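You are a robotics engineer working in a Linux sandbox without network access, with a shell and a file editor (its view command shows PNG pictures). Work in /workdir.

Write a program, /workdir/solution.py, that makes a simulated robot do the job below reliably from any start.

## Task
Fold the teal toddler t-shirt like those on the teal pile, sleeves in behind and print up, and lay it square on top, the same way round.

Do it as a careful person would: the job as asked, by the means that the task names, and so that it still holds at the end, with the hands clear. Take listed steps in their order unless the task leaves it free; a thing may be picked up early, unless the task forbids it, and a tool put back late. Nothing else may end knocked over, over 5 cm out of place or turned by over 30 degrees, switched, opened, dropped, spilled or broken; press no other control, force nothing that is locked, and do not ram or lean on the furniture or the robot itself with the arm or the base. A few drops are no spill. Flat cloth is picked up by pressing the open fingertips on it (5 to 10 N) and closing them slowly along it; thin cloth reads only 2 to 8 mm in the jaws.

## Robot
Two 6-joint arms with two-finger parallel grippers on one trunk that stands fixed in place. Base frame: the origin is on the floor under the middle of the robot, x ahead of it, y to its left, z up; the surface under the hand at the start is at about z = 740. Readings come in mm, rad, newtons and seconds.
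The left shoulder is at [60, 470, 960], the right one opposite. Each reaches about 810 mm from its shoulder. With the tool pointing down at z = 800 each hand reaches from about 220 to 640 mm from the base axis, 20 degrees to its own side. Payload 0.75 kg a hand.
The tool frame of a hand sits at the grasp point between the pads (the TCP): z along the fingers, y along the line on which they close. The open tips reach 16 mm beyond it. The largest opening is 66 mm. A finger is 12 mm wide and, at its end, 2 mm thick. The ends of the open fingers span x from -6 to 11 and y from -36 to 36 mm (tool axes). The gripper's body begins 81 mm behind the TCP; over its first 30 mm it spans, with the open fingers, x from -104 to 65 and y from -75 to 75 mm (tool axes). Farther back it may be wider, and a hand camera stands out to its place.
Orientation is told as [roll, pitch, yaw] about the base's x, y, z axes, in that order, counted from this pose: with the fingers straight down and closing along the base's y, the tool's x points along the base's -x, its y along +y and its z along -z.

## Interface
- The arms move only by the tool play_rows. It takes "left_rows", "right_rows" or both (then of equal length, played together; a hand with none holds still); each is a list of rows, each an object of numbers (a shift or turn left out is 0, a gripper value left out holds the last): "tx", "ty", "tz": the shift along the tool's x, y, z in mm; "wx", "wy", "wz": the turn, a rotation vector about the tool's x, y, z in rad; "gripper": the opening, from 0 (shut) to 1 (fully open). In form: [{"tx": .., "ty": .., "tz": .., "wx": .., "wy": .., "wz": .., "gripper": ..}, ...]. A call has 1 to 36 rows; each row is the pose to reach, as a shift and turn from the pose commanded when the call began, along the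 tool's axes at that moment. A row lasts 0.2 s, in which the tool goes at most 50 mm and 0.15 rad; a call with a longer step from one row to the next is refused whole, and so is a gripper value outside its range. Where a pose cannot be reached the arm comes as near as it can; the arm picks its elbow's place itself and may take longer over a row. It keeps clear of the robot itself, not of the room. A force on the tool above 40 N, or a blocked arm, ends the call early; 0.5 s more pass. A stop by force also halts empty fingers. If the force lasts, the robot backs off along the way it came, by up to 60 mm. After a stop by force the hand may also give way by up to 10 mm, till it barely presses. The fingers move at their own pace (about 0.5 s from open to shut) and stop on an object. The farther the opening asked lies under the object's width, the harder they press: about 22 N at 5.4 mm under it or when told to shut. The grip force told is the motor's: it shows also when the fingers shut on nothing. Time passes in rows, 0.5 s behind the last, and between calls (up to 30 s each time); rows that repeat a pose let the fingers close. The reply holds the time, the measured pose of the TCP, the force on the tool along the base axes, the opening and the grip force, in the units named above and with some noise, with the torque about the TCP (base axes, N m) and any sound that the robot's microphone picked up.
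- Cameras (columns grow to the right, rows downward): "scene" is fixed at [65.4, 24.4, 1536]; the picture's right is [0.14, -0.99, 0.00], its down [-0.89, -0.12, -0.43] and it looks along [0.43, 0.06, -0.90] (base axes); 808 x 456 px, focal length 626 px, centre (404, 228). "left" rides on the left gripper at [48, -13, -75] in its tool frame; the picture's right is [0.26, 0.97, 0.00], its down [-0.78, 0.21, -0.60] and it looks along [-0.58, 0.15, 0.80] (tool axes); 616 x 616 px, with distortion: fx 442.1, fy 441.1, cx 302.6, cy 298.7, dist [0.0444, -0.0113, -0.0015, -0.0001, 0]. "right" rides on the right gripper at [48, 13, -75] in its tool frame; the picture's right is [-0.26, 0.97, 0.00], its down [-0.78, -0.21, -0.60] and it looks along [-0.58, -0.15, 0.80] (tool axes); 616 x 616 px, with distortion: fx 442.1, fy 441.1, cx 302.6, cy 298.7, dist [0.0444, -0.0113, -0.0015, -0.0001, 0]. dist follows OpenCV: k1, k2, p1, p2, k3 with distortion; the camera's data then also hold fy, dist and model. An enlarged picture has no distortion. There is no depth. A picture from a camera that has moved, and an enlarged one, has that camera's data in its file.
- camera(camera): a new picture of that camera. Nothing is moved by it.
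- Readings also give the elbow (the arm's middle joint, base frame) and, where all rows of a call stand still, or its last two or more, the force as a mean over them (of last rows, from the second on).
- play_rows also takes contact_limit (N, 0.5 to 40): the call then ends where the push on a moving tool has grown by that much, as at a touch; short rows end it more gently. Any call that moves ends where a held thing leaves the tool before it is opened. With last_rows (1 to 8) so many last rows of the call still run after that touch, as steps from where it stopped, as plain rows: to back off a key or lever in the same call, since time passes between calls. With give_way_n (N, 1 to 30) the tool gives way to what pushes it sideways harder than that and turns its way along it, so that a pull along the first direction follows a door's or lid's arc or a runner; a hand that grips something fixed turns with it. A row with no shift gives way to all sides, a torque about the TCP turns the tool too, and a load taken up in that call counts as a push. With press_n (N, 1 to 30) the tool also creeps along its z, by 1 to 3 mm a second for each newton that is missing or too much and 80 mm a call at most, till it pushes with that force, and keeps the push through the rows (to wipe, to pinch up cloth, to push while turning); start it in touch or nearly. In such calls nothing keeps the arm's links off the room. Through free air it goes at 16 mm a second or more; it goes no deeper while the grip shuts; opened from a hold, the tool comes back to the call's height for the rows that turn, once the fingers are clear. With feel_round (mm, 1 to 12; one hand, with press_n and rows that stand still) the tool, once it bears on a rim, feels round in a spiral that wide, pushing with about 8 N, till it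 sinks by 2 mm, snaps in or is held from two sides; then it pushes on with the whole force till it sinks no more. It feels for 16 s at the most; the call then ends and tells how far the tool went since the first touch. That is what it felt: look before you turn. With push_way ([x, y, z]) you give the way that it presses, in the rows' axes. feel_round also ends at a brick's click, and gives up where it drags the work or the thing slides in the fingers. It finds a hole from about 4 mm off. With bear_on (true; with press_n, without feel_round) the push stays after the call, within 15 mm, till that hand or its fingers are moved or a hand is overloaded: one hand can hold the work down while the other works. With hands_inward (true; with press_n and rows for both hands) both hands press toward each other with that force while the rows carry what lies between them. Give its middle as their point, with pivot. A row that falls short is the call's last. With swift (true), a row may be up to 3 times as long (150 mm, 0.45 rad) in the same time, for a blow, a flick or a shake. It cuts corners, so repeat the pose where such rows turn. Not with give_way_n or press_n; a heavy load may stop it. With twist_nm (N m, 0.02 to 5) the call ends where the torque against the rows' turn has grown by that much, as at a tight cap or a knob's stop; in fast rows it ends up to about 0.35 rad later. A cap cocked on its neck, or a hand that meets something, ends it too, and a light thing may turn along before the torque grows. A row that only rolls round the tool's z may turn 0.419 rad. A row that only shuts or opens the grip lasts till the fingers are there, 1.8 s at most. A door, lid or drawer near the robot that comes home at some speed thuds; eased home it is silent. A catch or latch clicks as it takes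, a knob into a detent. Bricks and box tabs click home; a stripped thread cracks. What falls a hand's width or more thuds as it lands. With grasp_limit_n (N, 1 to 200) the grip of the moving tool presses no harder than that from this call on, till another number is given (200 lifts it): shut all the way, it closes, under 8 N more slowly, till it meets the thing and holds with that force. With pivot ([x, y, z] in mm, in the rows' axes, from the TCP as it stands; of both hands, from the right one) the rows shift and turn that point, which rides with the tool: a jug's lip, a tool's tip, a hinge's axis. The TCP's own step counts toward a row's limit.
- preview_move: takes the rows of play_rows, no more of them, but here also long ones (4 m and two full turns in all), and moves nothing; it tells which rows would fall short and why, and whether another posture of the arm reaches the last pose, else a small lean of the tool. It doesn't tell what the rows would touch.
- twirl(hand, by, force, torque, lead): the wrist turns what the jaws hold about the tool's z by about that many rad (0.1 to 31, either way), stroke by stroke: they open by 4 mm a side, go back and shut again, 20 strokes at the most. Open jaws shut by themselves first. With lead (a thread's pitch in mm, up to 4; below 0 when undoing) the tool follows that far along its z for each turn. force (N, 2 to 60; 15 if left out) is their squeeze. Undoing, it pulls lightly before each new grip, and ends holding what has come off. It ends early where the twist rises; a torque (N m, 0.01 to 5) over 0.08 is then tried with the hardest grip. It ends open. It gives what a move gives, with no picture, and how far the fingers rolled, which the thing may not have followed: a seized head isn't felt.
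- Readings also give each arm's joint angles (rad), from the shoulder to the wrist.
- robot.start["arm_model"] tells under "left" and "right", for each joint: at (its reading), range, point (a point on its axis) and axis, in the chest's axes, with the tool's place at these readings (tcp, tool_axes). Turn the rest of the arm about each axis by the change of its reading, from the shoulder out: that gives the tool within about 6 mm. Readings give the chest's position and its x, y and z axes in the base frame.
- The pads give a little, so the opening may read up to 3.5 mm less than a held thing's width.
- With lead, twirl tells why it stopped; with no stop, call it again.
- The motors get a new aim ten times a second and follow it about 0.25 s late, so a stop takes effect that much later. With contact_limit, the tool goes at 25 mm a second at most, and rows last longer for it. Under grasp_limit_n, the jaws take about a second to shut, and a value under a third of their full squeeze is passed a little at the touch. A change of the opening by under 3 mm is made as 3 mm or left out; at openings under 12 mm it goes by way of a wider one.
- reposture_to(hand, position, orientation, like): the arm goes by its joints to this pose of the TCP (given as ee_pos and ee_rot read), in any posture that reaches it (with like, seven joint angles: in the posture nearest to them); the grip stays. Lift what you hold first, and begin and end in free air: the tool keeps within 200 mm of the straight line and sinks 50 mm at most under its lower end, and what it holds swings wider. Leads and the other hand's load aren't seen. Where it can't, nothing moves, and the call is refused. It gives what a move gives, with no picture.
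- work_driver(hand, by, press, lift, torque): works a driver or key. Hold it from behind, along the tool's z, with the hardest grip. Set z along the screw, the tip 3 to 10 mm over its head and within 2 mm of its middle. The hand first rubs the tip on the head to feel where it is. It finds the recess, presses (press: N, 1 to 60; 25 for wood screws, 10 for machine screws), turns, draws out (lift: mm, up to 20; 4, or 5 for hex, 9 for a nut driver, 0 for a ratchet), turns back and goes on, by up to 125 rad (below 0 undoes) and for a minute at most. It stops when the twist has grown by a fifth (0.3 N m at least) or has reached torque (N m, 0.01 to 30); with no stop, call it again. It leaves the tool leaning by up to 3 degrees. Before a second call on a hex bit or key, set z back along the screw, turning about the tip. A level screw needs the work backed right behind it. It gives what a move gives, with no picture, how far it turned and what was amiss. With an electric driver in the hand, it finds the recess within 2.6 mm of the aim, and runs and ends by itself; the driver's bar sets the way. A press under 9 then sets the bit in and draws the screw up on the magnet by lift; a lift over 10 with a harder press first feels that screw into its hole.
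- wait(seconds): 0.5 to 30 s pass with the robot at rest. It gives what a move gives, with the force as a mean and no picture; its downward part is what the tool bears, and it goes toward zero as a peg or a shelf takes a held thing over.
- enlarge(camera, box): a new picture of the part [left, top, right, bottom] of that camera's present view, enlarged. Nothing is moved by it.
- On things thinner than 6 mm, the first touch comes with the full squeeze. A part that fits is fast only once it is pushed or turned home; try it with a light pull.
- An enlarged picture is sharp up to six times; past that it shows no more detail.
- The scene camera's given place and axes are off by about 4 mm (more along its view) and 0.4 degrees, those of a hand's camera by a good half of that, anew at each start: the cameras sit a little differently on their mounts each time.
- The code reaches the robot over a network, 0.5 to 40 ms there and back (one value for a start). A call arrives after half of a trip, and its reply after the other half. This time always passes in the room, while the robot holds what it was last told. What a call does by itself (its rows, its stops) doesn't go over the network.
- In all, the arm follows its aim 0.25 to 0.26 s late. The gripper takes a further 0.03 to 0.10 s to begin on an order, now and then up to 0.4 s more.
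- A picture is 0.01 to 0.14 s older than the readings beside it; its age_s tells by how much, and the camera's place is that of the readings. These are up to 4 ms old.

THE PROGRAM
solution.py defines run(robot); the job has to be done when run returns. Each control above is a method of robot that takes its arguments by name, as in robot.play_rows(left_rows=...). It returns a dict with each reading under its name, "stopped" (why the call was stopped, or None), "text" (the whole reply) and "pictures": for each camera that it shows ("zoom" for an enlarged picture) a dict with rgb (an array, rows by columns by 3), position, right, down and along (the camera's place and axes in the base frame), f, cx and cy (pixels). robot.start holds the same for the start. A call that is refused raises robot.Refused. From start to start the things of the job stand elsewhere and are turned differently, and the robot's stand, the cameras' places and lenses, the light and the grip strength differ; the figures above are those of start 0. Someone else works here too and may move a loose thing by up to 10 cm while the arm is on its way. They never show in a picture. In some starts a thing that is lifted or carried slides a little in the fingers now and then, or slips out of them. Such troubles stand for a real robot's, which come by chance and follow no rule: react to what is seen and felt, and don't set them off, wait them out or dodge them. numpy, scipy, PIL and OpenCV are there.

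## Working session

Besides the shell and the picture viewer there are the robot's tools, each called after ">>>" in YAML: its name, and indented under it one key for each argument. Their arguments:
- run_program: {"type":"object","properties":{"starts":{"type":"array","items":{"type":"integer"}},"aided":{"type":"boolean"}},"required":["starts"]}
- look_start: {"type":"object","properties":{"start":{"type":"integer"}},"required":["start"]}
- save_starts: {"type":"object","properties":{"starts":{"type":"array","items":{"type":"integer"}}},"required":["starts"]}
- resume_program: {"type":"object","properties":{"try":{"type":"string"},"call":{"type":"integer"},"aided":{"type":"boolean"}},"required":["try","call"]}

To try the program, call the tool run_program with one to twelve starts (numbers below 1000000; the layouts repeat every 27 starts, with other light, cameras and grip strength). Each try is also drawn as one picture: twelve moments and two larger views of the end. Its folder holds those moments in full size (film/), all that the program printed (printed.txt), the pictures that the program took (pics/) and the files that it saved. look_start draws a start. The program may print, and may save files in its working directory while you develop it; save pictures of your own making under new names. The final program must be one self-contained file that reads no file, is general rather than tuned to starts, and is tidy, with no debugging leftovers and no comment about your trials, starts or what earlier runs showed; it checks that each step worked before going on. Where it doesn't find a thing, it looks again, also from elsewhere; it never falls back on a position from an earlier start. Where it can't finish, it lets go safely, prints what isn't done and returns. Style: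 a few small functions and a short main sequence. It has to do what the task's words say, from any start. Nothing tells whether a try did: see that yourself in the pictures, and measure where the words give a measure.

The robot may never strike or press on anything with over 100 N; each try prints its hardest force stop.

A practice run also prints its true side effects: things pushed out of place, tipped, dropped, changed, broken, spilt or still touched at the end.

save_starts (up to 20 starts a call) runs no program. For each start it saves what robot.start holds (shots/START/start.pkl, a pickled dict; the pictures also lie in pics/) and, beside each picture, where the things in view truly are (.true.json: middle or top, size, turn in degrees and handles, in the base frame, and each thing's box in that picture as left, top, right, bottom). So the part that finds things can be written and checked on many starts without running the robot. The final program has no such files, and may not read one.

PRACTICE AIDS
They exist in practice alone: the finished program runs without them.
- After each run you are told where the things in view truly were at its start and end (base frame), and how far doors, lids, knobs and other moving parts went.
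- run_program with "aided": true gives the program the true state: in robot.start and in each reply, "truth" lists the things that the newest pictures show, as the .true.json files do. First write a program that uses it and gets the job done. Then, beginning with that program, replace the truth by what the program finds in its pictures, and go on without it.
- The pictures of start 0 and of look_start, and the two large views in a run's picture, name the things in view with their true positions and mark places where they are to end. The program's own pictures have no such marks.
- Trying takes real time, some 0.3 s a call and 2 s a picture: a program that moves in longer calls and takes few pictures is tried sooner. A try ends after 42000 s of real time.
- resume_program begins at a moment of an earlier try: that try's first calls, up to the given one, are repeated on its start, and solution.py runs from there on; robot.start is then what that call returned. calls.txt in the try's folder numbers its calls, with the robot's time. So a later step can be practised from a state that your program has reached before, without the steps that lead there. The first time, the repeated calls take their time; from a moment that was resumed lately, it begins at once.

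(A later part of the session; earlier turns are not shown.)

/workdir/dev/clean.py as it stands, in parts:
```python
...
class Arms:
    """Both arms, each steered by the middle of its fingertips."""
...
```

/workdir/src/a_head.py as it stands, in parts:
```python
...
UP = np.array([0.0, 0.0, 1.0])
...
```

```bash
cd /workdir && cat src/c_arms.py && cat src/d_steps.py
```

```text
# ---------------------------------------------------------------- moving

Way = namedtuple("Way", "tip axes opening step", defaults=(None, None, None, 45))

SHOULDER = {hand: np.array([60.0, 470.0 * side, 960.0]) for hand, side in SIDE.items()}
STRAIGHT_DOWN = np.diag([-1.0, 1.0, -1.0])
TCP_TO_TIP, WRIST_TO_TIP = 16, 216
FULL_OPENING = 66
MOST_ROWS, MOST_TURN = 36, 0.14


def lean(axes, toward, angle):
    """Lean the hand's body toward a level direction."""
    hinge = np.cross(UP, toward)
    return Rotation.from_rotvec(hinge / np.linalg.norm(hinge) * np.radians(angle)).as_matrix() @ axes


def downward(yaw, forward=0):
    """Fingers down and camera facing along yaw, with the body leaning that way."""
    return lean(Rotation.from_euler("z", yaw, degrees=True).as_matrix() @ STRAIGHT_DOWN, heading(yaw), forward)


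def within_reach(hand, tip, axes):
    """The same axes, leaning toward the shoulder as far as the arm needs to get there."""
    for angle in np.arange(0, 40, 0.5):
        leaning = lean(axes, SHOULDER[hand] - tip, angle)
        wrist = tip - WRIST_TO_TIP * leaning[:, 2] - SHOULDER[hand]
        if np.hypot(np.hypot(*wrist[:2]) - 302, wrist[2] - 46) < 294 or np.hypot(*wrist[:2]) < 302:
            break
    return leaning


def between(a, b, share):
    turn = Rotation.from_matrix(a.axes.T @ b.axes).as_rotvec()
    return Way(blend(a.tip, b.tip, share), a.axes @ Rotation.from_rotvec(share * turn).as_matrix(),
               blend(a.opening, b.opening, share))


def row_count(a, b):
    turn = Rotation.from_matrix(a.axes.T @ b.axes).magnitude()
    return int(np.ceil(max(np.linalg.norm(b.tip - a.tip) / b.step, turn / MOST_TURN, 1)))


def row(start, way):
    shift = (way.tip - start.tip - TCP_TO_TIP * (way.axes - start.axes)[:, 2]) @ start.axes
    turn = Rotation.from_matrix(start.axes.T @ way.axes).as_rotvec()
    numbers = [*shift, *turn, np.clip(way.opening / FULL_OPENING, 0, 1)]
    return dict(zip(["tx", "ty", "tz", "wx", "wy", "wz", "gripper"], map(float, numbers)))


class Arms:
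    """Both arms, each steered by the middle of its fingertips."""

    def __init__(self, robot):
        self.robot, self.reading = robot, robot.start
        self.aim = {hand: self.felt(hand) for hand in SIDE}

    def felt(self, hand):
        axes = Rotation.from_euler("xyz", self.reading[hand + "_ee_rot"]).as_matrix() @ STRAIGHT_DOWN
        return Way(self.reading[hand + "_ee_pos"] + TCP_TO_TIP * axes[:, 2], axes, self.reading[hand + "_finger_gap"])

    def lag(self, hand):
        return self.aim[hand].tip - self.felt(hand).tip

    def pressing(self, hand):
        return self.reading[hand + "_contact_force"][2]

    def picture(self, camera):
        picture = self.robot.camera(camera=camera)["pictures"][camera]
        return {name: np.asarray(value) for name, value in picture.items()}

    def move(self, paths):
        """Take the hands through their waypoints in step. What a waypoint leaves out stays as it was."""
        here, plan = {hand: self.aim[hand] for hand in paths}, []
        for ways in zip(*paths.values()):
            there = {}
            for hand, way in zip(paths, ways):
                way = Way(*(old if new is None else new for old, new in zip(here[hand], way)))
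                there[hand] = way._replace(axes=within_reach(hand, way.tip, way.axes))
            count = max(row_count(here[hand], there[hand]) for hand in paths)
            plan += [{hand: between(here[hand], there[hand], (k + 1) / count) for hand in paths} for k in range(count)]
            here = there
        for first in range(0, len(plan), MOST_ROWS):
            self.play(plan[first:first + MOST_ROWS])

    def play(self, plan):
        self.reading = self.robot.play_rows(**{hand + "_rows": [row(self.aim[hand], ways[hand]) for ways in plan]
                                               for hand in plan[0]})
        self.aim.update(plan[-1])
        if self.reading["stopped"] or "out of reach" in self.reading["text"]:
            self.aim.update({hand: self.felt(hand)._replace(opening=way.opening) for hand, way in plan[-1].items()})
            raise Trouble(self.reading["stopped"] or "a place is out of reach")

    def park(self, hands=SIDE):
        self.move({hand: [Way(np.array([340, 400 * SIDE[hand], 950]), downward(70 * SIDE[hand], 10), 40)]
                   for hand in hands})

    def let_go(self):
        """Set down whatever hangs from the hands, open them and take them out of the way."""
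        low = {hand: np.append(aim.tip[:2], min(aim.tip[2], TABLE + PILE_HEIGHT + 20)) if aim.opening < 1 else aim.tip
               for hand, aim in self.aim.items()}
        self.move({hand: [Way(tip, step=20), Way(opening=30), Way(), Way(np.append(tip[:2], max(tip[2], TABLE + 150)))]
                   for hand, tip in low.items()})
        self.park()


def both(path):
    return {hand: path(side) for hand, side in SIDE.items()}


def attempt(arms, step, *arguments):
    """Every step begins by looking, so one that goes wrong can be begun again."""
    for tries_left in (2, 1, 0):
        try:
            return step(arms, *arguments)
        except Trouble:
            if not tries_left:
                raise
            arms.let_go()


# ---------------------------------------------------------------- looking

def middle_of(shape, frame):
    return frame.at(*(shape.outline.max(0) + shape.outline.min(0)) / 2)


def look_down(arms, shape, expected, height, reach=130, turn=32):
    """Look for the shape with the camera of the hand on its side."""
    spot = Frame(middle_of(shape, expected), (expected.yaw + 90) % 180 - 90)
    hand = "left" if spot.place[1] > 0 else "right"
    arms.move({hand: [Way(spot.at(-30, 0, height), downward(spot.yaw, 25), FULL_OPENING), Way()]})
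    return find(arms.picture(hand), shape, expected, reach, turn)


def see(arms, shape, expected, reach=130, turn=32):
    """Find the shape from above, else with the hands out of the way, else with a hand's camera."""
    found = find(arms.picture("scene"), shape, expected, reach, turn)
    if found is None:
        arms.park()
        found = find(arms.picture("scene"), shape, expected, reach, turn)
    if found is None:
        found = look_down(arms, shape, expected, 300, reach, turn)
        arms.park()
    if found is None:
        raise Trouble(f"the {shape.name} is not to be seen")
    return found


def spot_pile(arms, shape, expected=None):
    """The pile's frame, seen closely by the right hand."""
    found = expected and look_down(arms, shape, expected, 150)
    for place in (430, -400), (430, -540), (430, -260), (330, -400), (520, -400):
        if found:
            break
        found = look_down(arms, shape, Frame(place, 0), 290, 200, 48)
        found = found and look_down(arms, shape, found.frame, 150)
    if not found:
        raise Trouble(f"the {shape.name} is not to be seen")
    return found.frame


def check_unmoved(arms, shape, frame):
    found = find(arms.picture("scene"), shape, frame)
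    if found and not found.frame.close_to(frame, 20, 8):
        raise Trouble(f"the {shape.name} has been moved")


# ---------------------------------------------------------------- handling cloth

Hold = namedtuple("Hold", "edge outward axes bite flank", defaults=(None,))
Grasp = namedtuple("Grasp", "frame half_span errors")

OVERHANG = 8
CREEP, TAUT = 6, 3


def check_held(arms, hands, least):
    if min(arms.felt(hand).opening for hand in hands) < least:
        raise Trouble("the cloth is not in the fingers")


def edge_shift(rim, hold):
    """The shift that takes a hold onto the cloth's edge, and as far from the side edge as its flank says."""
    shift = aside = np.zeros(3)
    if hold.flank is not None:
        aside = hold.flank / np.linalg.norm(hold.flank)
        shift = aside * (edge_offset(rim, hold.edge + hold.flank - 24 * hold.outward, aside, 18) or 0)
    offset = edge_offset(rim, hold.edge + shift - 16 * aside, hold.outward, 25)
    if offset is None:
        raise Trouble("the cloth's edge is not where it was")
    return shift + offset * hold.outward


def pinch(arms, shape, frame, holds):
    """Press the open fingers down astride an edge and draw the outer one in. Returns how far off the edges were."""
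    middle = {hand: hold.edge + hold.outward * (OVERHANG - hold.bite) / 2 for hand, hold in holds.items()}
    hover = 10 + 2 * shape.heights[1]
    arms.move({hand: [Way(middle[hand] + 70 * UP, hold.axes, hold.bite + OVERHANG),
                      Way(middle[hand] + hover * UP, step=25)] for hand, hold in holds.items()})
    check_unmoved(arms, shape, frame)
    shift = {hand: edge_shift(Plan(arms.picture(hand), hold.edge, 70, shape.heights, 1).rim(), hold)
             for hand, hold in holds.items()}
    spot = {hand: middle[hand] + shift[hand] + arms.lag(hand) * (1, 1, 0) for hand in holds}
    arms.move({hand: [Way(spot[hand] + (hover - 4) * UP), Way(spot[hand] - 12 * UP, step=10), Way()] for hand in holds})
    for _ in range(2):
        amiss = [hand for hand in holds if not 10.5 < arms.pressing(hand) < 24]
        if amiss:
            arms.move({hand: [Way(arms.aim[hand].tip + 5 * UP * np.sign(arms.pressing(hand) - 15)), Way()]
                       for hand in amiss})
    arms.move({hand: [Way(arms.aim[hand].tip - hold.outward * (hold.bite + OVERHANG) / 2, opening=0, step=4.5), Way()]
               for hand, hold in holds.items()})
    check_held(arms, holds, 1)
    return shift


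def facing_out(frame, side, forward=16):
    """A hand that closes along the frame's u and leans away from the other hand."""
    return downward(np.clip((frame.yaw + 90) % 180 - 90 + side * 90, -97, 97), forward)


def take_end(arms, shape, found, inset, bite, tilt):
    """Pinch both corners of the end where the shape's u begins. Pressing makes the hands creep inward."""
    frame, back = found.frame, found.frame.axis(180)
    u, v = shape.outline.min(0) * found.scale * (1, -1)
    inset -= CREEP
    holds = both(lambda side: Hold(frame.beside(u, side * (v - inset)), back, lean(facing_out(frame, side), back, tilt),
                                   bite, frame.beside(0, side * inset) - frame.at(0, 0)))
    holds = {hand: hold._replace(edge=hold.edge + edge_shift(found.rim, hold)) for hand, hold in holds.items()}
    errors = pinch(arms, shape, frame, holds)
    left, right = (hold.edge - bite * back for hold in holds.values())
    return Grasp(Frame((left + right) / 2, frame.yaw), np.linalg.norm(left - right) / 2 - CREEP + TAUT, errors)


def carry(arms, grasp, frame, path, step=20):
    """Take the held end through these (u, height) of the frame."""
    arms.move({hand: [Way(frame.beside(u, side * grasp.half_span, height) + grasp.errors[hand], facing_out(frame, side),
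                          step=step) for u, height in path] for hand, side in SIDE.items()})


def release(arms, frame):
    """Open the fingers and draw them off the end that they held."""
    def path(hand):
        clear = arms.aim[hand].tip + frame.beside(27, 5 * SIDE[hand]) - frame.at(0, 0)
        return [Way(opening=arms.felt(hand).opening + 18), Way(clear, step=13), Way(clear + 65 * UP)]

    arms.move({hand: path(hand) for hand in SIDE})
    arms.park()


def slide(arms, start, goal, spots, forward=19, opening=50):
    """Press the cloth at one spot for each hand (u, v, the hand's yaw) and take it along the table."""
    def way(hand, share, height, step=45):
        (u, v, yaw), frame = spots[hand], start.toward(goal, share)
        return Way(frame.at(u, v, height), downward(frame.yaw + yaw, forward), opening, step)

    travel = max(np.linalg.norm(way(hand, 1, 0).tip - way(hand, 0, 0).tip) for hand in spots)
    shares = np.linspace(0, 1, int(travel / 15 + abs(wrap(goal.yaw - start.yaw)) / 15) + 2)[1:]
    arms.move({hand: [way(hand, 0, 90), way(hand, 0, 25, 30), way(hand, 0, -10, 12)] for hand in spots})
    arms.move({hand: [way(hand, share, -10) for share in shares] + [way(hand, 1, 20, 15), way(hand, 1, 90)]
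               for hand in spots})
    arms.park()


# ---------------------------------------------------------------- moving the pile

def push_pile(arms, start, goal, back=0):
    """Push the pile along with the right hand's open fingers, which lean back from it by the given angle."""
    course = bearing(start.toward(goal, 0.5).local(goal.place))
    side = 90 * round(course / 90)
    depth = 84 if side % 180 else 93
    across = -np.clip(depth * np.tan(np.radians(course - side)), -45, 45)

    def way(share, gap, height, step):
        pile = start.toward(goal, share)
        facing = Frame(pile.place, pile.yaw + side)
        axes = lean(downward(facing.yaw if side % 180 else pile.yaw), facing.axis(180), back)
        return Way(facing.at(-depth - 6 - gap, across, height), axes, FULL_OPENING, step)

    shares = np.linspace(0, 1, int(np.linalg.norm(goal.place - start.place) / 40) + 2)
    arms.move({"right": [way(0, 30, 140, 45), way(0, 30, 40, 30), way(0, 30, 10, 15)]})
    if arms.lag("right")[2] < -18:
        raise Trouble("the fingers have come down on the pile")
    arms.move({"right": [way(0, 0, 10, 10)] + [way(share, 0, 10, 20) for share in shares[1:]]
               + [way(1, 25, 15, 15), way(1, 35, 150, 40)]})


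class Pile:
    """The pile, and the place that it came from once it has been moved."""

    def __init__(self):
        self.frame, self.home, self.shape = None, None, PILE

    def spot(self, arms):
        self.frame = spot_pile(arms, self.shape, self.frame)

    def push(self, arms, goal):
        self.home = self.home or self.frame
        start, self.frame = self.frame, goal
        push_pile(arms, start, goal, 0 if self.shape is PILE else 22)

    def make_room(self, arms, shape, frame):
        """Push the pile aside if it lies where this shape is to go."""
        outline = np.array([frame.at(u, v) for u, v in shape.outline])
        self.frame = self.frame or spot_pile(arms, self.shape)
        sides = np.vstack([np.linspace(a, b, 12) for a, b in zip(outline, np.roll(outline, 1, 0))])
        room = off_outline(self.frame.local(sides), PILE.outline).min()
        if room < 25:
            self.spot(arms)
            self.push(arms, Frame(self.frame.at(0, room - 50), self.frame.yaw))

    def fetch(self, arms):
        """Bring the pile to where both hands reach it."""
        self.spot(arms)
        for _ in range(3):
            place = np.array([np.clip(self.frame.place[0] - 60, 348, 360), -140])
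            self.push(arms, Frame(place, np.clip(wrap(bearing(place - self.frame.place) - 90), -5, 18)))
            arms.park()
            self.frame = see(arms, PILE, self.frame).frame
            if self.frame.close_to(Frame(place, 0), 35, 25):
                return
        raise Trouble("the pile has not come within reach")

    def put_back(self, arms):
        for _ in range(4):
            self.spot(arms)
            if self.frame.close_to(self.home, 32, 18):
                return
            self.push(arms, self.home)
        raise Trouble("the pile is not back in its place")


# ---------------------------------------------------------------- the steps

SLEEVE_LANDING = 273
TUCK, TUCK_SHORT, FOLD_SHORT = True, 170, 84
FOLD_BITE, FOLD_LEAN, LAY_BEYOND, LAY_DIP = 32, 8, 12, 4


def bring_into_reach(arms, shirt, pile):
    """Slide the open shirt sideways if one hand could not bring its sleeve to the middle."""
    for _ in range(3):
        shirt = see(arms, FLAT, shirt, 200, 40).frame
        x, y, _ = shirt.at(SLEEVE_LANDING, 0)
        if np.hypot(x - 60, abs(y) + 470) < 692:
            return shirt
        side, most = -np.sign(y), max(np.sqrt(672 ** 2 - (x - 60) ** 2) - 470, 0)
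        goal = Frame(shirt.place + (0, side * (abs(y) - most)), shirt.yaw)
        if side < 0:
            pile.make_room(arms, FLAT, goal)
        slide(arms, shirt, goal, {"left" if side > 0 else "right": (205, side * 130, side * 75)})
        shirt = goal
    raise Trouble("the shirt has not come within reach")


def fold_sleeve(arms, shirt, hand, before, after):
    """Take the sleeve by its cuff and lay it, and that side of the shirt with it, on the back."""
    side, shirt = SIDE[hand], see(arms, before, shirt).frame
    outward = shirt.axis(side * 122)
    cuff = Hold(shirt.at(255, side * 212), outward, lean(downward(shirt.yaw + side * 32), outward, 3), 26)
    shift = pinch(arms, before, shirt, {hand: cuff})[hand]
    start, end = cuff.edge - cuff.bite * outward + shift, shirt.at(SLEEVE_LANDING, 0) + shift
    arc = [(0, 12), (0.12, 26), (0.3, 38), (0.5, 42), (0.7, 38), (0.88, 23), (1, 12)]
    arms.move({hand: [Way(blend(start, end, share) + height * UP, downward(shirt.yaw + side * (32 - 64 * share)), 0, 25)
                      for share, height in arc]})
    check_held(arms, [hand], 0.3)
    clear = end - 35 * side * shirt.axis(90 - side * 32) + 15 * UP
    arms.move({hand: [Way(opening=22), Way(clear, step=15), Way(clear + 60 * UP)]})
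    arms.park([hand])
    return see(arms, after, shirt).frame


def centre(arms, strip, pile):
    """Slide the strip to where both hands reach its hem and its collar."""
    for _ in range(4):
        strip = see(arms, STRIP, strip).frame
        yaw = np.clip(strip.yaw, -10, 10)
        goal = Frame((284 + abs(yaw), -200 * heading(yaw)[1]), yaw)
        if strip.close_to(goal, 22, 5) and strip.place[0] > goal.place[0] - 14:
            return strip
        pile.make_room(arms, STRIP, goal)
        far = 1 if strip.at(250, 0)[1] > 0 else -1
        slide(arms, strip, goal, both(lambda side: (250 if side == far else 80, side * 45, side * 65)))
        strip = goal
    raise Trouble("the shirt has not come within reach")


def fold_up(arms, strip, before, short, tilt):
    """Lift the near end, which draws the collar within reach, and lay it down so far short of the collar."""
    found, bite = see(arms, before, strip), 26
    grasp = take_end(arms, before, found, 15, bite, tilt)
    length = grasp.frame.local(found.frame.at(SHIRT_LENGTH * found.scale[0], 0))[0]
    panel = (length - short - bite) / 2
    back = 258 - grasp.frame.place[0]
    carry(arms, grasp, grasp.frame, [(0, 12), (10, 0.45 * panel), (0, 0.9 * panel), (back, 1.3 * panel + 14)], 25)
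    check_held(arms, SIDE, 0.5)
    height = np.mean([arms.felt(hand).tip[2] - TABLE for hand in SIDE])
    expected = Frame(grasp.frame.at(back + length - height ** 2 / 380, 0), grasp.frame.yaw)
    collar = (find_collar(arms.picture("scene"), expected) or expected).place
    collar = Frame(collar, bearing(collar - grasp.frame.at(back, 0)[:2]))
    start = collar.local(grasp.frame.at(back, 0))[0]
    arc = [(0.1, 1.02), (0.3, 0.86), (0.6, 0.6), (0.85, 0.27), (1, 0)]
    carry(arms, grasp, collar, [(blend(start, -short - bite, share), 20 + rise * panel) for share, rise in arc])
    release(arms, collar)
    return collar


def turn_up_hem(arms, strip):
    collar = fold_up(arms, strip, STRIP, TUCK_SHORT, 2)
    return see(arms, TUCKED, Frame(collar.at(-SHIRT_LENGTH, 0), collar.yaw)).frame


def fold_in_half(arms, strip):
    collar = fold_up(arms, strip, TUCKED, FOLD_SHORT, 4) if TUCK else fold_up(arms, strip, STRIP, 10, 2)
    return see(arms, BUNDLE, Frame(collar.at(-85, 0), collar.yaw)).frame


def turn_round(arms, bundle):
    """Turn the folded shirt on the table till its collar points to the robot."""
    ready = Frame((360, 122), 170)
    for _ in range(4):
        bundle = see(arms, BUNDLE, bundle, turn=44).frame
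        if bundle.close_to(ready, 30, 14):
            return bundle
        slide(arms, bundle, ready, {"left": (0, 0, 5 - wrap(ready.yaw - bundle.yaw) / 2 - bundle.yaw)}, 0, 66)
        bundle = ready
    raise Trouble("the shirt has not turned round")


def lay_on_pile(arms, bundle, pile):
    """Lift the shirt by its fold and lay it on the pile from the collar onward, which turns its print up."""
    target, found, bite = see(arms, PILE, pile.frame).frame, see(arms, BUNDLE, bundle), FOLD_BITE
    grasp = take_end(arms, BUNDLE, found, 20, bite, FOLD_LEAN)
    length = np.ptp(BUNDLE.outline[:, 0]) * found.scale[0]
    hanging, onward = length - bite, target.turned_round()
    clear = hanging + PILE_HEIGHT + 40
    carry(arms, grasp, grasp.frame, [(0, 15), (15, 0.45 * hanging), (45, 0.8 * hanging), (70, clear)])
    check_held(arms, SIDE, 0.5)
    first, end = -length / 2 - LAY_BEYOND, length / 2 - bite
    carry(arms, grasp, onward, [(first, clear)] * 3, 15)
    arc = [(first, hanging - LAY_DIP), (end - hanging, hanging - LAY_DIP - 8), (end - 25, 22), (end, 16)]
    carry(arms, grasp, onward, [(u, PILE_HEIGHT + height) for u, height in arc], 15)
    pile.frame, pile.shape = target, FULL_PILE
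    release(arms, onward)
    find(arms.picture("scene"), FULL_PILE, target)


def fold_and_stack(arms, pile):
    arms.park()
    shirt = attempt(arms, bring_into_reach, Frame((235, 50), 0), pile)
    shirt = attempt(arms, fold_sleeve, shirt, "left", FLAT, ONE_IN)
    shirt = attempt(arms, fold_sleeve, shirt, "right", ONE_IN, STRIP)
    shirt = attempt(arms, centre, shirt, pile)
    if TUCK:
        shirt = attempt(arms, turn_up_hem, shirt)
    bundle = attempt(arms, fold_in_half, shirt)
    bundle = attempt(arms, turn_round, bundle)
    attempt(arms, pile.fetch)
    attempt(arms, lay_on_pile, bundle, pile)


def run(robot):
    arms, pile = Arms(robot), Pile()
    try:
        fold_and_stack(arms, pile)
    except Trouble as trouble:
        print("The shirt is not folded and on the pile:", trouble)
        arms.let_go()
    try:
        if pile.home:
            attempt(arms, pile.put_back)
    except Trouble as trouble:
        print("The pile is not back in its place:", trouble)
    arms.let_go()
```

```bash
cd /workdir && cat dev/build.sh dev/hook.py dev/v1.py dev/dry2.py dev/g.py dev/raw.py
```

```text
#!/bin/bash
# build.sh [variant file]: with an argument, a dev build
cd /workdir
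cat src/a_head.py src/b_vision.py src/c_arms.py src/d_steps.py > dev/clean.py
if [ -n "$1" ]; then cat dev/clean.py dev/hook.py $1 > solution.py; else cp dev/clean.py solution.py; fi
python3 -m py_compile solution.py && wc -l dev/clean.py


# ======== dev hook
import os as _os, sys as _sys, pickle as _pickle, traceback as _tb
def _log(*a):
    with open('log.txt','a') as f: print(*a,file=f)
def _where():
    f=_sys._getframe(2); n=[]
    while f:
        c=f.f_code.co_name
        if c not in('attempt','run','_run','move','play','picture','fold_and_stack','<module>') and f.f_globals is globals() and c[0] not in '<_': n.append(c)
        f=f.f_back
    return '.'.join(n[::-1])
class _Proxy:
    def __init__(s,r): s.r=r; s.start=r.start; s.Refused=r.Refused; s.n=0; s.last=r.start; s.arms=None
    def keep(s,r,cam,name):
        pic=r['pictures'][cam]; cv2.imwrite(name+'.png',pic['rgb'][:,:,::-1])
        _pickle.dump({**{k:v for k,v in {**s.last,**r}.items() if k!='pictures'},'cam':'scene' if cam=='zoom' else cam,'pic':{k:v for k,v in pic.items() if k!='rgb'}},open(name+'.pkl','wb'))
    def camera(s,camera):
        r=s.r.camera(camera=camera); s.n+=1; w=_where(); s.keep(r,camera,'%03d_%s_%s'%(s.n,camera[0],w)); s.truth=r.get('truth',[])
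        if camera=='scene': s.scene={k:np.asarray(v) for k,v in r['pictures']['scene'].items()}
        _log(f'#{s.n} pic {camera} {w}',*[f"{t['name'][:6]}:{t['centre']},{t.get('yaw')}" +(f" c={t['own_corners'][:2]} n={t['neck']}" if 'neck' in t else '') for t in s.truth if camera=='scene' or 'spot' in w])
        return r
    def snap(s,w):
        for cam in('scene','left','right'):
            r=s.r.camera(camera=cam); s.n+=1; s.keep(r,cam,'%03d_%s_snap.%s'%(s.n,cam[0],w))
            if cam=='scene': _log(f'#{s.n} snap',*[f"c={t['own_corners'][:2]} n={t['neck']}" for t in r.get('truth',[]) if 'neck' in t])
    def zoom(s,name,c,half=150,z=770):
        P=np.array([[c[0]+i*half,c[1]+j*half,z] for i in(-1,1) for j in(-1,1)]); uv=np.stack(project(s.scene,P),-1)
        lo=np.maximum(uv.min(0),0); hi=np.minimum(uv.max(0),[808,456])
        r=s.r.enlarge(camera='scene',box=[int(lo[0]),int(lo[1]),int(hi[0]),int(hi[1])]); s.n+=1; s.keep(r,'zoom',name)
    def play_rows(s,**kw):
        r=s.last=s.r.play_rows(**kw); s.n+=1; s.hands=[k[:-5] for k in kw if k.endswith('_rows')]; return r
    def __getattr__(s,k):
        def f(**kw):
            s.n+=1; r=getattr(s.r,k)(**kw); _log(f'#{s.n} {k}',r['stopped'],r['text'][:200] if k!='wait' else ''); return r
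        return f
_play=Arms.play
def _logged_play(s,plan,*a,**k):
    try: _play(s,plan,*a,**k)
    finally:
        l=s.reading; w=_where()
        if not w.endswith('park') or l['stopped']:
            _log(f"#{s.robot.n} t={l['clock']:.1f} {w}",*[f"{h[0].upper()} {np.round(p.tip).astype(int)} e={np.round(s.felt(h).tip-p.tip).astype(int)} F={np.round(l[h+'_contact_force']).astype(int)} g={l[h+'_finger_gap']}/{l[h+'_gripper_force']:.0f}" for h,p in plan[-1].items()],l['stopped'] or '',' | '.join(x for x in l['text'].split('\n') if 'short' in x or 'sound' in x.lower())[:200])
    if w.split('.')[0] in SNAP and w.split('.')[-1] in('carry','release') or w.split('.')[0] in SNAP and w.endswith('pinch') and list(plan[-1].values())[0].opening==0:
        s.robot.snap(w)
Arms.play=_logged_play
SNAP=('lay_on_pile',)
_fc=find_collar
def find_collar(p,e):
    r=_fc(p,e); _log('   collar',r and (e.local(r.place).round(),round(wrap(r.yaw-e.yaw),1))); return r
_find=find; _match=Plan.match; _q=[None]
def _logged_match(s,*a):
    r=_match(s,*a); _q[0]=np.round(r,2); return r
Plan.match=_logged_match
def find(picture,shape,expected,*a):
    _q[0]=None; f=_find(picture,shape,expected,*a)
    _log('   find',shape.name,_q[0],'exp',expected.place.round(),round(expected.yaw),'->',f and f'{f.frame.place.round()} {f.frame.yaw:.1f} size {(np.ptp(shape.outline,axis=0)*f.scale).round()}'+(f' motif {len(f.motif)} {f.frame.local(f.motif).mean(0).round()}' if len(f.motif)>50 else ''))
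    return f
_edge=edge_offset
def edge_offset(*a,**k):
    r=_edge(*a,**k); _log('   edge',r if r is None else round(r,1)); return r
_init=Trouble.__init__
def _trouble(s,*a): _init(s,*a); _log('TROUBLE',_where(),*a)
Trouble.__init__=_trouble
def _after(name,where):
    f=globals()[name]
    def _g(arms,*a):
        r=f(arms,*a); arms.robot.zoom(name,where(r,*a)); return r
    globals()[name]=_g
_after('turn_up_hem',lambda r,*a:r.at(240,0)); _after('fold_in_half',lambda r,*a:r.place); _after('turn_round',lambda r,*a:r.place); _after('lay_on_pile',lambda r,b,p:p.frame.place)
_run=run
def run(robot):
    n=int(_os.getcwd().split('start')[-1]); globals().update(VARIANT(n)); _log('variant',VARIANT(n))
    try: _run(_Proxy(robot))
    except Exception: _log(_tb.format_exc()[-900:])
def VARIANT(n):
    k=n%27
    return dict(TUCK=k%3!=0,TUCK_SHORT=[170,180][k%2],FOLD_SHORT=[84,98][k%2],FOLD_BITE=[32,38][k//6%2],FOLD_LEAN=[8,12][k//6%2])
import sys; sys.path.insert(0,'/workdir/dev')
from kin import Check
exec(open('/workdir/dev/clean.py').read())
import pickle
L={0:(236,116,-8,377,-301,-14),1:(228,58,2,320,-409,-4),2:(249,50,-2,424,-363,11),3:(230,-40,-4,339,-520,29),4:(237,18,3,357,-430,-2),5:(234,72,-6,454,-430,9),6:(210,6,-9,439,-407,28),7:(260,71,18,421,-275,32),8:(218,102,-11,368,-359,4),9:(248,148,-22,463,-377,20),10:(252,-24,20,440,-383,16),11:(232,106,3,446,-387,-6),12:(214,-91,11,394,-474,-3),13:(255,14,0,333,-415,15),
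 20:(260,5,-22,470,-520,-20),21:(260,75,22,340,-270,-20),22:(262,-140,22,470,-500,32),23:(255,220,-22,400,-290,0)}
def where():
    f=sys._getframe(2); n=[]
    while f:
        c=f.f_code.co_name
        if c not in('attempt','run','move','play','fold_and_stack') and c[0]!='<': n.append(c)
        f=f.f_back
    return '.'.join(n[::-1])
class R:
    Refused=KeyError
    def __init__(s,k): s.start=pickle.load(open(f'/workdir/shots/{k%14}/start.pkl','rb'))
def play(s,plan):
    w=where(); S.t+=.5+.2*len(plan); S.n+=1
    for ways in plan:
        for h,q in ways.items():
            r=row(s.aim[h],q); assert np.linalg.norm([r['tx'],r['ty'],r['tz']])<50 and np.linalg.norm([r['wx'],r['wy'],r['wz']])<.15
        s.aim.update(ways); [S.c.note(h+' lean',-np.degrees(np.arccos(-a.axes[2,2]))+40,f'{S.n}{w}') for h,a in ways.items()]; S.c.row({h:(a.tip,a.axes) for h,a in s.aim.items()},f'{S.n}{w}')
Arms.play=play; Arms.picture=lambda s,c:None; Arms.lag=lambda s,h:np.array([0,0,-10. if s.aim[h].tip[2]<748 else 0])
Arms.pressing=lambda s,h:12; check_held=lambda *a:None; edge_offset=lambda *a:0; find_collar=lambda *a:None
class Plan:
    def __init__(s,*a): pass
    def rim(s): pass
def find(p,shape,e,*a):
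    if shape in(PILE,FULL_PILE) if 0 else shape.name.startswith('pile'):
        if not S.p: e=Frame(S.l[3:5],S.l[5]); S.p=1
    elif not S.s: e=Frame(S.l[:2],S.l[2]); S.s=1
    return Found(e,np.ones(2),None,np.tile(e.at(-40,0)[:2],(999,1)))
class S: pass
for a in sys.argv[1:]: exec(a)
for k,l in L.items():
    S.l=l; S.t=S.n=S.p=S.s=0; S.c=Check(); run(R(k))
    print(k,round(S.t),{k:v for k,v in S.c.worst.items() if v[0]<(15 if 'table' in k or 'plate' in k else 14 if 'q5min' in k else 2 if 'q2' in k else 4.7)})
"""g.py RUN starts|all patterns cols size [half]  (pattern may end in :k for the k-th match, :* for all)"""
import sys; sys.path.insert(0,'/workdir/dev')
from vis import *
import os,glob
def tile(run,n,size,half):
    if n is None: return np.zeros((size,size,3),np.uint8)
    r,p=shot(run,n); p={**p,**{k:np.array(p[k],float) for k in('position','right','down','along')}}
    if r['cam']=='scene':
        t=[t for t in r.get('truth',[]) if 'toddler' in t['name']]
        x,y,z=t[0]['centre'] if t else (400,0,748)
        im=top(p,min(z,792),(x+half,x-half),(y+half,y-half),2*half/size)
    else: im=p['rgb'][::-1,::-1]
    im=cv2.resize(np.ascontiguousarray(im),(size,size),interpolation=cv2.INTER_AREA)
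    cv2.putText(im,run.split('start')[-1]+' '+n[:26],(3,12),0,0.4,(255,255,0),1)
    return im
a=sys.argv
if a[2]=='all': runs=sorted([os.path.basename(d) for i in a[1].split(',') for d in glob.glob(f'/workdir/runs/{i}_start*')],key=lambda s:int(s.split('start')[-1]))
else: runs=[f'{i}_start{s}' for i in a[1].split(',') for s in a[2].split(',') if os.path.exists(f'/workdir/runs/{i}_start{s}')]
cols=int(a[4]); size=int(a[5]); half=int(a[6]) if len(a)>6 else 150; ims=[]
for r in runs:
    for pat in a[3].split(','):
        pat,_,k=pat.partition(':'); m=sorted(os.path.basename(f)[:-4] for f in glob.glob(f'/workdir/runs/{r}/{pat}.pkl'))
        if k=='*': ims+=[tile(r,n,size,half) for n in m]
        else:
            k=int(k or -1); ims.append(tile(r,m[k] if -len(m)<=k<len(m) else None,size,half))
while len(ims)%cols: ims.append(np.zeros_like(ims[0]))
save(np.vstack([np.hstack(ims[i:i+cols]) for i in range(0,len(ims),cols)]))
"""raw.py RUN starts patterns cols size : crops of the raw scene picture round the shirt"""
import sys; sys.path.insert(0,'/workdir/dev')
from vis import *
import os,glob
a=sys.argv; ims=[]; size=int(a[5]); half=int(a[6]) if len(a)>6 else 130
for s in a[2].split(','):
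    run=f'{a[1]}_start{s}'
    for pat in a[3].split(','):
        pat,_,k=pat.partition(':'); m=sorted(os.path.basename(f)[:-4] for f in glob.glob(f'/workdir/runs/{run}/{pat}.pkl'))
        for n in (m if k=='*' else [m[int(k or -1)]]):
            r,p=shot(run,n); p={**p,**{k:np.array(p[k],float) for k in('position','right','down','along')}}
            t=[t for t in r['truth'] if 'toddler' in t['name']][0]; c=project(p,t['centre'])
            M=np.array([[size/2/half,0,size/2-c[0]*size/2/half],[0,size/2/half,size/2-c[1]*size/2/half]])
            im=cv2.warpAffine(p['rgb'],M,(size,size),flags=cv2.INTER_CUBIC); cv2.putText(im,s+' '+n[:26],(3,12),0,0.4,(255,255,0),1); ims.append(im)
cols=int(a[4])
while len(ims)%cols: ims.append(np.zeros_like(ims[0]))
save(np.vstack([np.hstack(ims[i:i+cols]) for i in range(0,len(ims),cols)]))
```

```bash
cd /workdir && python3 - <<'E'
s=open('dev/dry2.py').read()
s=s.replace("Arms.play=play;","_felt=Arms.felt; Arms.felt=lambda s,h:s.aim[h]._replace(tip=s.aim[h].tip-14*UP,opening=max(s.aim[h].opening,3)) if hasattr(s,'aim') else _felt(s,h)\nArms.play=play;")
open('dev/dry2.py','w').write(s)
E
dev/build.sh dev/v1.py; time python3 dev/dry2.py
```

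```text
714 dev/clean.py
0 154 {'left plate': (11.6, '50lay_on_pile.release')}
1 149 {'left lean': (4.0, '47lay_on_pile.carry'), 'right plate': (11.6, '49lay_on_pile.release')}
2 147 {'left plate': (11.6, '47lay_on_pile.release')}
3 151 {'left plate': (11.6, '47lay_on_pile.release'), 'right plate': (5.3, '51put_back.push.push_pile')}
4 143 {'left plate': (11.6, '46lay_on_pile.release'), 'right plate': (11.6, '46lay_on_pile.release')}
5 150 {'left plate': (11.6, '47lay_on_pile.release')}
6 151 {'left plate': (11.6, '47lay_on_pile.release')}
7 160 {'left plate': (11.6, '52lay_on_pile.release')}
8 148 {'left plate': (11.6, '47lay_on_pile.release'), 'left table': (14.6, '17centre.slide'), 'right plate': (14.7, '19turn_up_hem.fold_up.take_end.pinch')}
9 152 {'left plate': (11.6, '47lay_on_pile.release'), 'left table': (14.6, '17centre.slide'), 'right plate': (14.7, '19turn_up_hem.fold_up.take_end.pinch')}
10 152 {'left plate': (11.6, '49lay_on_pile.release')}
11 151 {'left plate': (11.6, '49lay_on_pile.release')}
12 145 {'left plate': (11.6, '46lay_on_pile.release'), 'right table': (14.6, '17centre.slide')}
13 147 {'right plate': (11.6, '47lay_on_pile.release')}
20 160 {'left plate': (11.6, '50lay_on_pile.release'), 'right plate': (14.7, '22turn_up_hem.fold_up.take_end.pinch')}
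21 158 {'left lean': (4.0, '50lay_on_pile.carry'), 'left plate': (14.7, '25turn_up_hem.fold_up.take_end.pinch'), 'right plate': (-2.5, '43fetch.push.push_pile'), 'right table': (6.2, '7bring_into_reach.slide')}
22 149 {'left plate': (11.6, '46lay_on_pile.release'), 'right table': (14.6, '17centre.slide')}
23 164 {'left plate': (11.6, '53lay_on_pile.release'), 'left table': (14.6, '23centre.slide'), 'right plate': (14.7, '25turn_up_hem.fold_up.take_end.pinch')}/workdir/dev/dry2.py:22: RuntimeWarning: invalid value encountered in arccos
  s.aim.update(ways); [S.c.note(h+' lean',-np.degrees(np.arccos(-a.axes[2,2]))+40,f'{S.n}{w}') for h,a in ways.items()]; S.c.row({h:(a.tip,a.axes) for h,a in s.aim.items()},f'{S.n}{w}')

real	0m6.892s
user	0m7.004s
sys	0m0.064s
```

>>> run_program:
  starts: [108,109,110,112,113,115,116,118]
  aided: true

```text
start 108: the program ran to its end; ended at 154 s after 101 calls; force stops 0; side effects: none; picture: runs/028_start108/film.png
truly, at the start (base frame, mm): teal toddler t-shirt middle [439.0, 88.0, 742.0], its own corners (two of the hem, then the upper outer ends) [[215.0, -33.0, 742.0], [256.0, 265.0, 743.0], [570.0, 303.0, 743.0], [508.0, -153.0, 743.0]], the middle of its top edge [617.0, 64.0, 742.0], 100% lying open; folded teal t-shirt middle [376.0, -301.0, 770.0], turned -104.0 degrees; folded teal t-shirt middle [381.0, -298.0, 750.0], turned -107.0 degrees
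truly, at the end (base frame, mm): teal toddler t-shirt middle [355.0, -303.0, 796.0], its own corners (two of the hem, then the upper outer ends) [[465.0, -251.0, 779.0], [380.0, -386.0, 798.0], [376.0, -301.0, 796.0], [377.0, -345.0, 803.0]], the middle of its top edge [441.0, -345.0, 782.0], 29% lying open; folded teal t-shirt middle [349.0, -307.0, 770.0], turned -108.0 degrees; folded teal t-shirt middle [361.0, -307.0, 750.0], turned -108.0 degrees

start 109: the program ran to its end; ended at 200 s after 129 calls; force stops 0; side effects: none; picture: runs/028_start109/film.png
truly, at the start (base frame, mm): teal toddler t-shirt middle [433.0, 64.0, 742.0], its own corners (two of the hem, then the upper outer ends) [[233.0, -93.0, 742.0], [223.0, 208.0, 743.0], [526.0, 298.0, 743.0], [542.0, -162.0, 743.0]], the middle of its top edge [613.0, 70.0, 742.0], 100% lying open; folded teal t-shirt middle [320.0, -409.0, 770.0], turned -94.0 degrees; folded teal t-shirt middle [325.0, -404.0, 750.0], turned -96.0 degrees
truly, at the end (base frame, mm): teal toddler t-shirt middle [303.0, -417.0, 794.0], its own corners (two of the hem, then the upper outer ends) [[307.0, -410.0, 797.0], [305.0, -361.0, 782.0], [387.0, -317.0, 742.0], [328.0, -368.0, 797.0]], the middle of its top edge [303.0, -308.0, 782.0], 31% lying open; folded teal t-shirt middle [284.0, -395.0, 770.0], turned -96.0 degrees; folded teal t-shirt middle [294.0, -399.0, 750.0], turned -97.0 degrees
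The pile is not back in its place: a place is out of reach

start 110: the program ran to its end; ended at 190 s after 120 calls; force stops 0; side effects: none; picture: runs/028_start110/film.png
truly, at the start (base frame, mm): teal toddler t-shirt middle [454.0, 43.0, 742.0], its own corners (two of the hem, then the upper outer ends) [[244.0, -101.0, 742.0], [254.0, 200.0, 743.0], [562.0, 270.0, 743.0], [548.0, -190.0, 743.0]], the middle of its top edge [634.0, 37.0, 742.0], 100% lying open; folded teal t-shirt middle [424.0, -363.0, 770.0], turned -79.0 degrees; folded teal t-shirt middle [429.0, -354.0, 750.0], turned -82.0 degrees
truly, at the end (base frame, mm): teal toddler t-shirt middle [414.0, -368.0, 796.0], its own corners (two of the hem, then the upper outer ends) [[447.0, -300.0, 793.0], [453.0, -407.0, 797.0], [463.0, -343.0, 790.0], [475.0, -369.0, 782.0]], the middle of its top edge [526.0, -361.0, 776.0], 32% lying open; folded teal t-shirt middle [421.0, -369.0, 770.0], turned -83.0 degrees; folded teal t-shirt middle [427.0, -364.0, 750.0], turned -83.0 degrees

start 112: the program ran to its end; ended at 207 s after 148 calls; force stops 0; side effects: pressed pile was pushed out of place; picture: runs/028_start112/film.png
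truly, at the start (base frame, mm): teal toddler t-shirt middle [442.0, 28.0, 742.0], its own corners (two of the hem, then the upper outer ends) [[244.0, -132.0, 742.0], [230.0, 169.0, 743.0], [532.0, 263.0, 743.0], [554.0, -197.0, 743.0]], the middle of its top edge [622.0, 37.0, 742.0], 100% lying open; folded teal t-shirt middle [357.0, -430.0, 770.0], turned -92.0 degrees; folded teal t-shirt middle [363.0, -425.0, 750.0], turned -95.0 degrees
truly, at the end (base frame, mm): teal toddler t-shirt middle [344.0, -153.0, 793.0], its own corners (two of the hem, then the upper outer ends) [[369.0, -170.0, 815.0], [310.0, -92.0, 782.0], [470.0, -60.0, 743.0], [346.0, -107.0, 793.0]], the middle of its top edge [311.0, -55.0, 782.0], 32% lying open; folded teal t-shirt middle [332.0, -140.0, 770.0], turned -79.0 degrees
The pile is not back in its place: the pile with the shirt on it is not to be seen

start 113: the program ran to its end; ended at 203 s after 148 calls; force stops 0; side effects: pressed pile was pushed out of place; picture: runs/028_start113/film.png
truly, at the start (base frame, mm): teal toddler t-shirt middle [438.0, 50.0, 742.0], its own corners (two of the hem, then the upper outer ends) [[217.0, -77.0, 742.0], [251.0, 222.0, 742.0], [564.0, 267.0, 743.0], [512.0, -191.0, 743.0]], the middle of its top edge [617.0, 29.0, 742.0], 100% lying open; folded teal t-shirt middle [454.0, -429.0, 770.0], turned -81.0 degrees; folded teal t-shirt middle [459.0, -420.0, 750.0], turned -84.0 degrees
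truly, at the end (base frame, mm): teal toddler t-shirt middle [370.0, -146.0, 794.0], its own corners (two of the hem, then the upper outer ends) [[330.0, -233.0, 837.0], [401.0, -67.0, 789.0], [435.0, -22.0, 741.0], [358.0, -88.0, 793.0]], the middle of its top edge [348.0, -52.0, 782.0], 32% lying open; folded teal t-shirt middle [354.0, -141.0, 770.0], turned -67.0 degrees; folded teal t-shirt middle [364.0, -145.0, 750.0], turned -69.0 degrees
The pile is not back in its place: the pile with the shirt on it is not to be seen

start 115: the program ran to its end; ended at 188 s after 121 calls; force stops 0; side effects: none; picture: runs/028_start115/film.png
truly, at the start (base frame, mm): teal toddler t-shirt middle [454.0, 134.0, 742.0], its own corners (two of the hem, then the upper outer ends) [[307.0, -72.0, 742.0], [213.0, 214.0, 743.0], [479.0, 385.0, 743.0], [622.0, -53.0, 743.0]], the middle of its top edge [626.0, 190.0, 742.0], 100% lying open; folded teal t-shirt middle [421.0, -275.0, 770.0], turned -58.0 degrees; folded teal t-shirt middle [421.0, -270.0, 750.0], turned -61.0 degrees
truly, at the end (base frame, mm): teal toddler t-shirt middle [394.0, -274.0, 798.0], its own corners (two of the hem, then the upper outer ends) [[344.0, -262.0, 810.0], [404.0, -358.0, 790.0], [433.0, -237.0, 795.0], [433.0, -257.0, 782.0]], the middle of its top edge [502.0, -216.0, 782.0], 30% lying open; folded teal t-shirt middle [416.0, -265.0, 770.0], turned -62.0 degrees; folded teal t-shirt middle [420.0, -264.0, 750.0], turned -62.0 degrees

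start 116: the program ran to its end; ended at 171 s after 114 calls; force stops 0; side effects: none; picture: runs/028_start116/film.png
truly, at the start (base frame, mm): teal toddler t-shirt middle [420.0, 64.0, 742.0], its own corners (two of the hem, then the upper outer ends) [[191.0, -46.0, 742.0], [246.0, 250.0, 742.0], [561.0, 272.0, 743.0], [477.0, -181.0, 743.0]], the middle of its top edge [597.0, 31.0, 742.0], 100% lying open; folded teal t-shirt middle [368.0, -359.0, 770.0], turned -86.0 degrees; folded teal t-shirt middle [374.0, -353.0, 750.0], turned -89.0 degrees
truly, at the end (base frame, mm): teal toddler t-shirt middle [369.0, -360.0, 794.0], its own corners (two of the hem, then the upper outer ends) [[318.0, -302.0, 803.0], [436.0, -468.0, 787.0], [409.0, -351.0, 792.0], [418.0, -373.0, 784.0]], the middle of its top edge [480.0, -348.0, 782.0], 32% lying open; folded teal t-shirt middle [381.0, -363.0, 770.0], turned -90.0 degrees; folded teal t-shirt middle [388.0, -360.0, 750.0], turned -89.0 degrees

start 118: the program ran to its end; ended at 191 s after 133 calls; force stops 0; side effects: none; picture: runs/028_start118/film.png
truly, at the start (base frame, mm): teal toddler t-shirt middle [444.0, 47.0, 742.0], its own corners (two of the hem, then the upper outer ends) [[303.0, -165.0, 742.0], [201.0, 118.0, 742.0], [461.0, 298.0, 743.0], [618.0, -135.0, 743.0]], the middle of its top edge [614.0, 108.0, 742.0], 100% lying open
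truly, at the end (base frame, mm): teal toddler t-shirt middle [464.0, -368.0, 789.0], its own corners (two of the hem, then the upper outer ends) [[369.0, -246.0, 742.0], [502.0, -420.0, 784.0], [501.0, -390.0, 816.0], [511.0, -250.0, 741.0]], the middle of its top edge [545.0, -376.0, 782.0], 34% lying open; folded teal t-shirt middle [439.0, -356.0, 770.0], turned -67.0 degrees; folded teal t-shirt middle [443.0, -349.0, 750.0], turned -71.0 degrees
```

```bash
cd /workdir && ls runs/028_start110 | head -150 | tr '\n' ' ' && python3 dev/g.py 028 all 'turn_up_hem,fold_in_half,turn_round,lay_on_pile' 8 240
```

```text
002_s_bring_into_reach.see.pkl 002_s_bring_into_reach.see.png 003_s_fold_sleeve.see.pkl 003_s_fold_sleeve.see.png 005_s_fold_sleeve.pinch.check_unmoved.pkl 005_s_fold_sleeve.pinch.check_unmoved.png 006_l_fold_sleeve.pinch.pkl 006_l_fold_sleeve.pinch.png 012_s_fold_sleeve.see.pkl 012_s_fold_sleeve.see.png 013_s_fold_sleeve.see.pkl 013_s_fold_sleeve.see.png 015_s_fold_sleeve.pinch.check_unmoved.pkl 015_s_fold_sleeve.pinch.check_unmoved.png 016_r_fold_sleeve.pinch.pkl 016_r_fold_sleeve.pinch.png 022_s_fold_sleeve.see.pkl 022_s_fold_sleeve.see.png 023_s_centre.see.pkl 023_s_centre.see.png 025_r_centre.make_room.spot_pile.look_down.pkl 025_r_centre.make_room.spot_pile.look_down.png 027_r_centre.make_room.spot_pile.look_down.pkl 027_r_centre.make_room.spot_pile.look_down.png 031_s_centre.see.pkl 031_s_centre.see.png 032_s_turn_up_hem.fold_up.see.pkl 032_s_turn_up_hem.fold_up.see.png 034_s_turn_up_hem.fold_up.take_end.pinch.check_unmoved.pkl 034_s_turn_up_hem.fold_up.take_end.pinch.check_unmoved.png 035_l_turn_up_hem.fold_up.take_end.pinch.pkl 035_l_turn_up_hem.fold_up.take_end.pinch.png 036_r_turn_up_hem.fold_up.take_end.pinch.pkl 036_r_turn_up_hem.fold_up.take_end.pinch.png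 040_s_turn_up_hem.fold_up.pkl 040_s_turn_up_hem.fold_up.png 044_s_turn_up_hem.see.pkl 044_s_turn_up_hem.see.png 046_s_fold_in_half.fold_up.see.pkl 046_s_fold_in_half.fold_up.see.png 048_s_fold_in_half.fold_up.take_end.pinch.check_unmoved.pkl 048_s_fold_in_half.fold_up.take_end.pinch.check_unmoved.png 049_l_fold_in_half.fold_up.take_end.pinch.pkl 049_l_fold_in_half.fold_up.take_end.pinch.png 050_r_fold_in_half.fold_up.take_end.pinch.pkl 050_r_fold_in_half.fold_up.take_end.pinch.png 054_s_fold_in_half.fold_up.pkl 054_s_fold_in_half.fold_up.png 058_s_fold_in_half.see.pkl 058_s_fold_in_half.see.png 060_s_turn_round.see.pkl 060_s_turn_round.see.png 065_s_turn_round.see.pkl 065_s_turn_round.see.png 069_s_turn_round.see.pkl 069_s_turn_round.see.png 073_s_turn_round.see.pkl 073_s_turn_round.see.png 076_r_fetch.spot.spot_pile.look_down.pkl 076_r_fetch.spot.spot_pile.look_down.png 080_s_fetch.see.pkl 080_s_fetch.see.png 081_s_lay_on_pile.see.pkl 081_s_lay_on_pile.see.png 082_s_lay_on_pile.see.pkl 082_s_lay_on_pile.see.png 084_s_lay_on_pile.take_end.pinch.check_unmoved.pkl 084_s_lay_on_pile.take_end.pinch.check_unmoved.png 085_l_lay_on_pile.take_end.pinch.pkl 085_l_lay_on_pile.take_end.pinch.png 086_r_lay_on_pile.take_end.pinch.pkl 086_r_lay_on_pile.take_end.pinch.png 091_s_snap.lay_on_pile.take_end.pinch.pkl 091_s_snap.lay_on_pile.take_end.pinch.png 092_l_snap.lay_on_pile.take_end.pinch.pkl 092_l_snap.lay_on_pile.take_end.pinch.png 093_r_snap.lay_on_pile.take_end.pinch.pkl 093_r_snap.lay_on_pile.take_end.pinch.png 095_s_snap.lay_on_pile.carry.pkl 095_s_snap.lay_on_pile.carry.png 096_l_snap.lay_on_pile.carry.pkl 096_l_snap.lay_on_pile.carry.png 097_r_snap.lay_on_pile.carry.pkl 097_r_snap.lay_on_pile.carry.png 099_s_snap.lay_on_pile.carry.pkl 099_s_snap.lay_on_pile.carry.png 100_l_snap.lay_on_pile.carry.pkl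 100_l_snap.lay_on_pile.carry.png 101_r_snap.lay_on_pile.carry.pkl 101_r_snap.lay_on_pile.carry.png 103_s_snap.lay_on_pile.carry.pkl 103_s_snap.lay_on_pile.carry.png 104_l_snap.lay_on_pile.carry.pkl 104_l_snap.lay_on_pile.carry.png 105_r_snap.lay_on_pile.carry.pkl 105_r_snap.lay_on_pile.carry.png 107_s_snap.lay_on_pile.release.pkl 107_s_snap.lay_on_pile.release.png 108_l_snap.lay_on_pile.release.pkl 108_l_snap.lay_on_pile.release.png 109_r_snap.lay_on_pile.release.pkl 109_r_snap.lay_on_pile.release.png 111_s_lay_on_pile.pkl 111_s_lay_on_pile.png 114_r_put_back.spot.spot_pile.look_down.pkl 114_r_put_back.spot.spot_pile.look_down.png 118_r_put_back.spot.spot_pile.look_down.pkl 118_r_put_back.spot.spot_pile.look_down.png calls.txt film film.png fold_in_half.pkl fold_in_half.png lay_on_pile.pkl lay_on_pile.png log.txt pics printed.txt solution.py turn_round.pkl turn_round.png turn_up_hem.pkl turn_up_hem.png 
```

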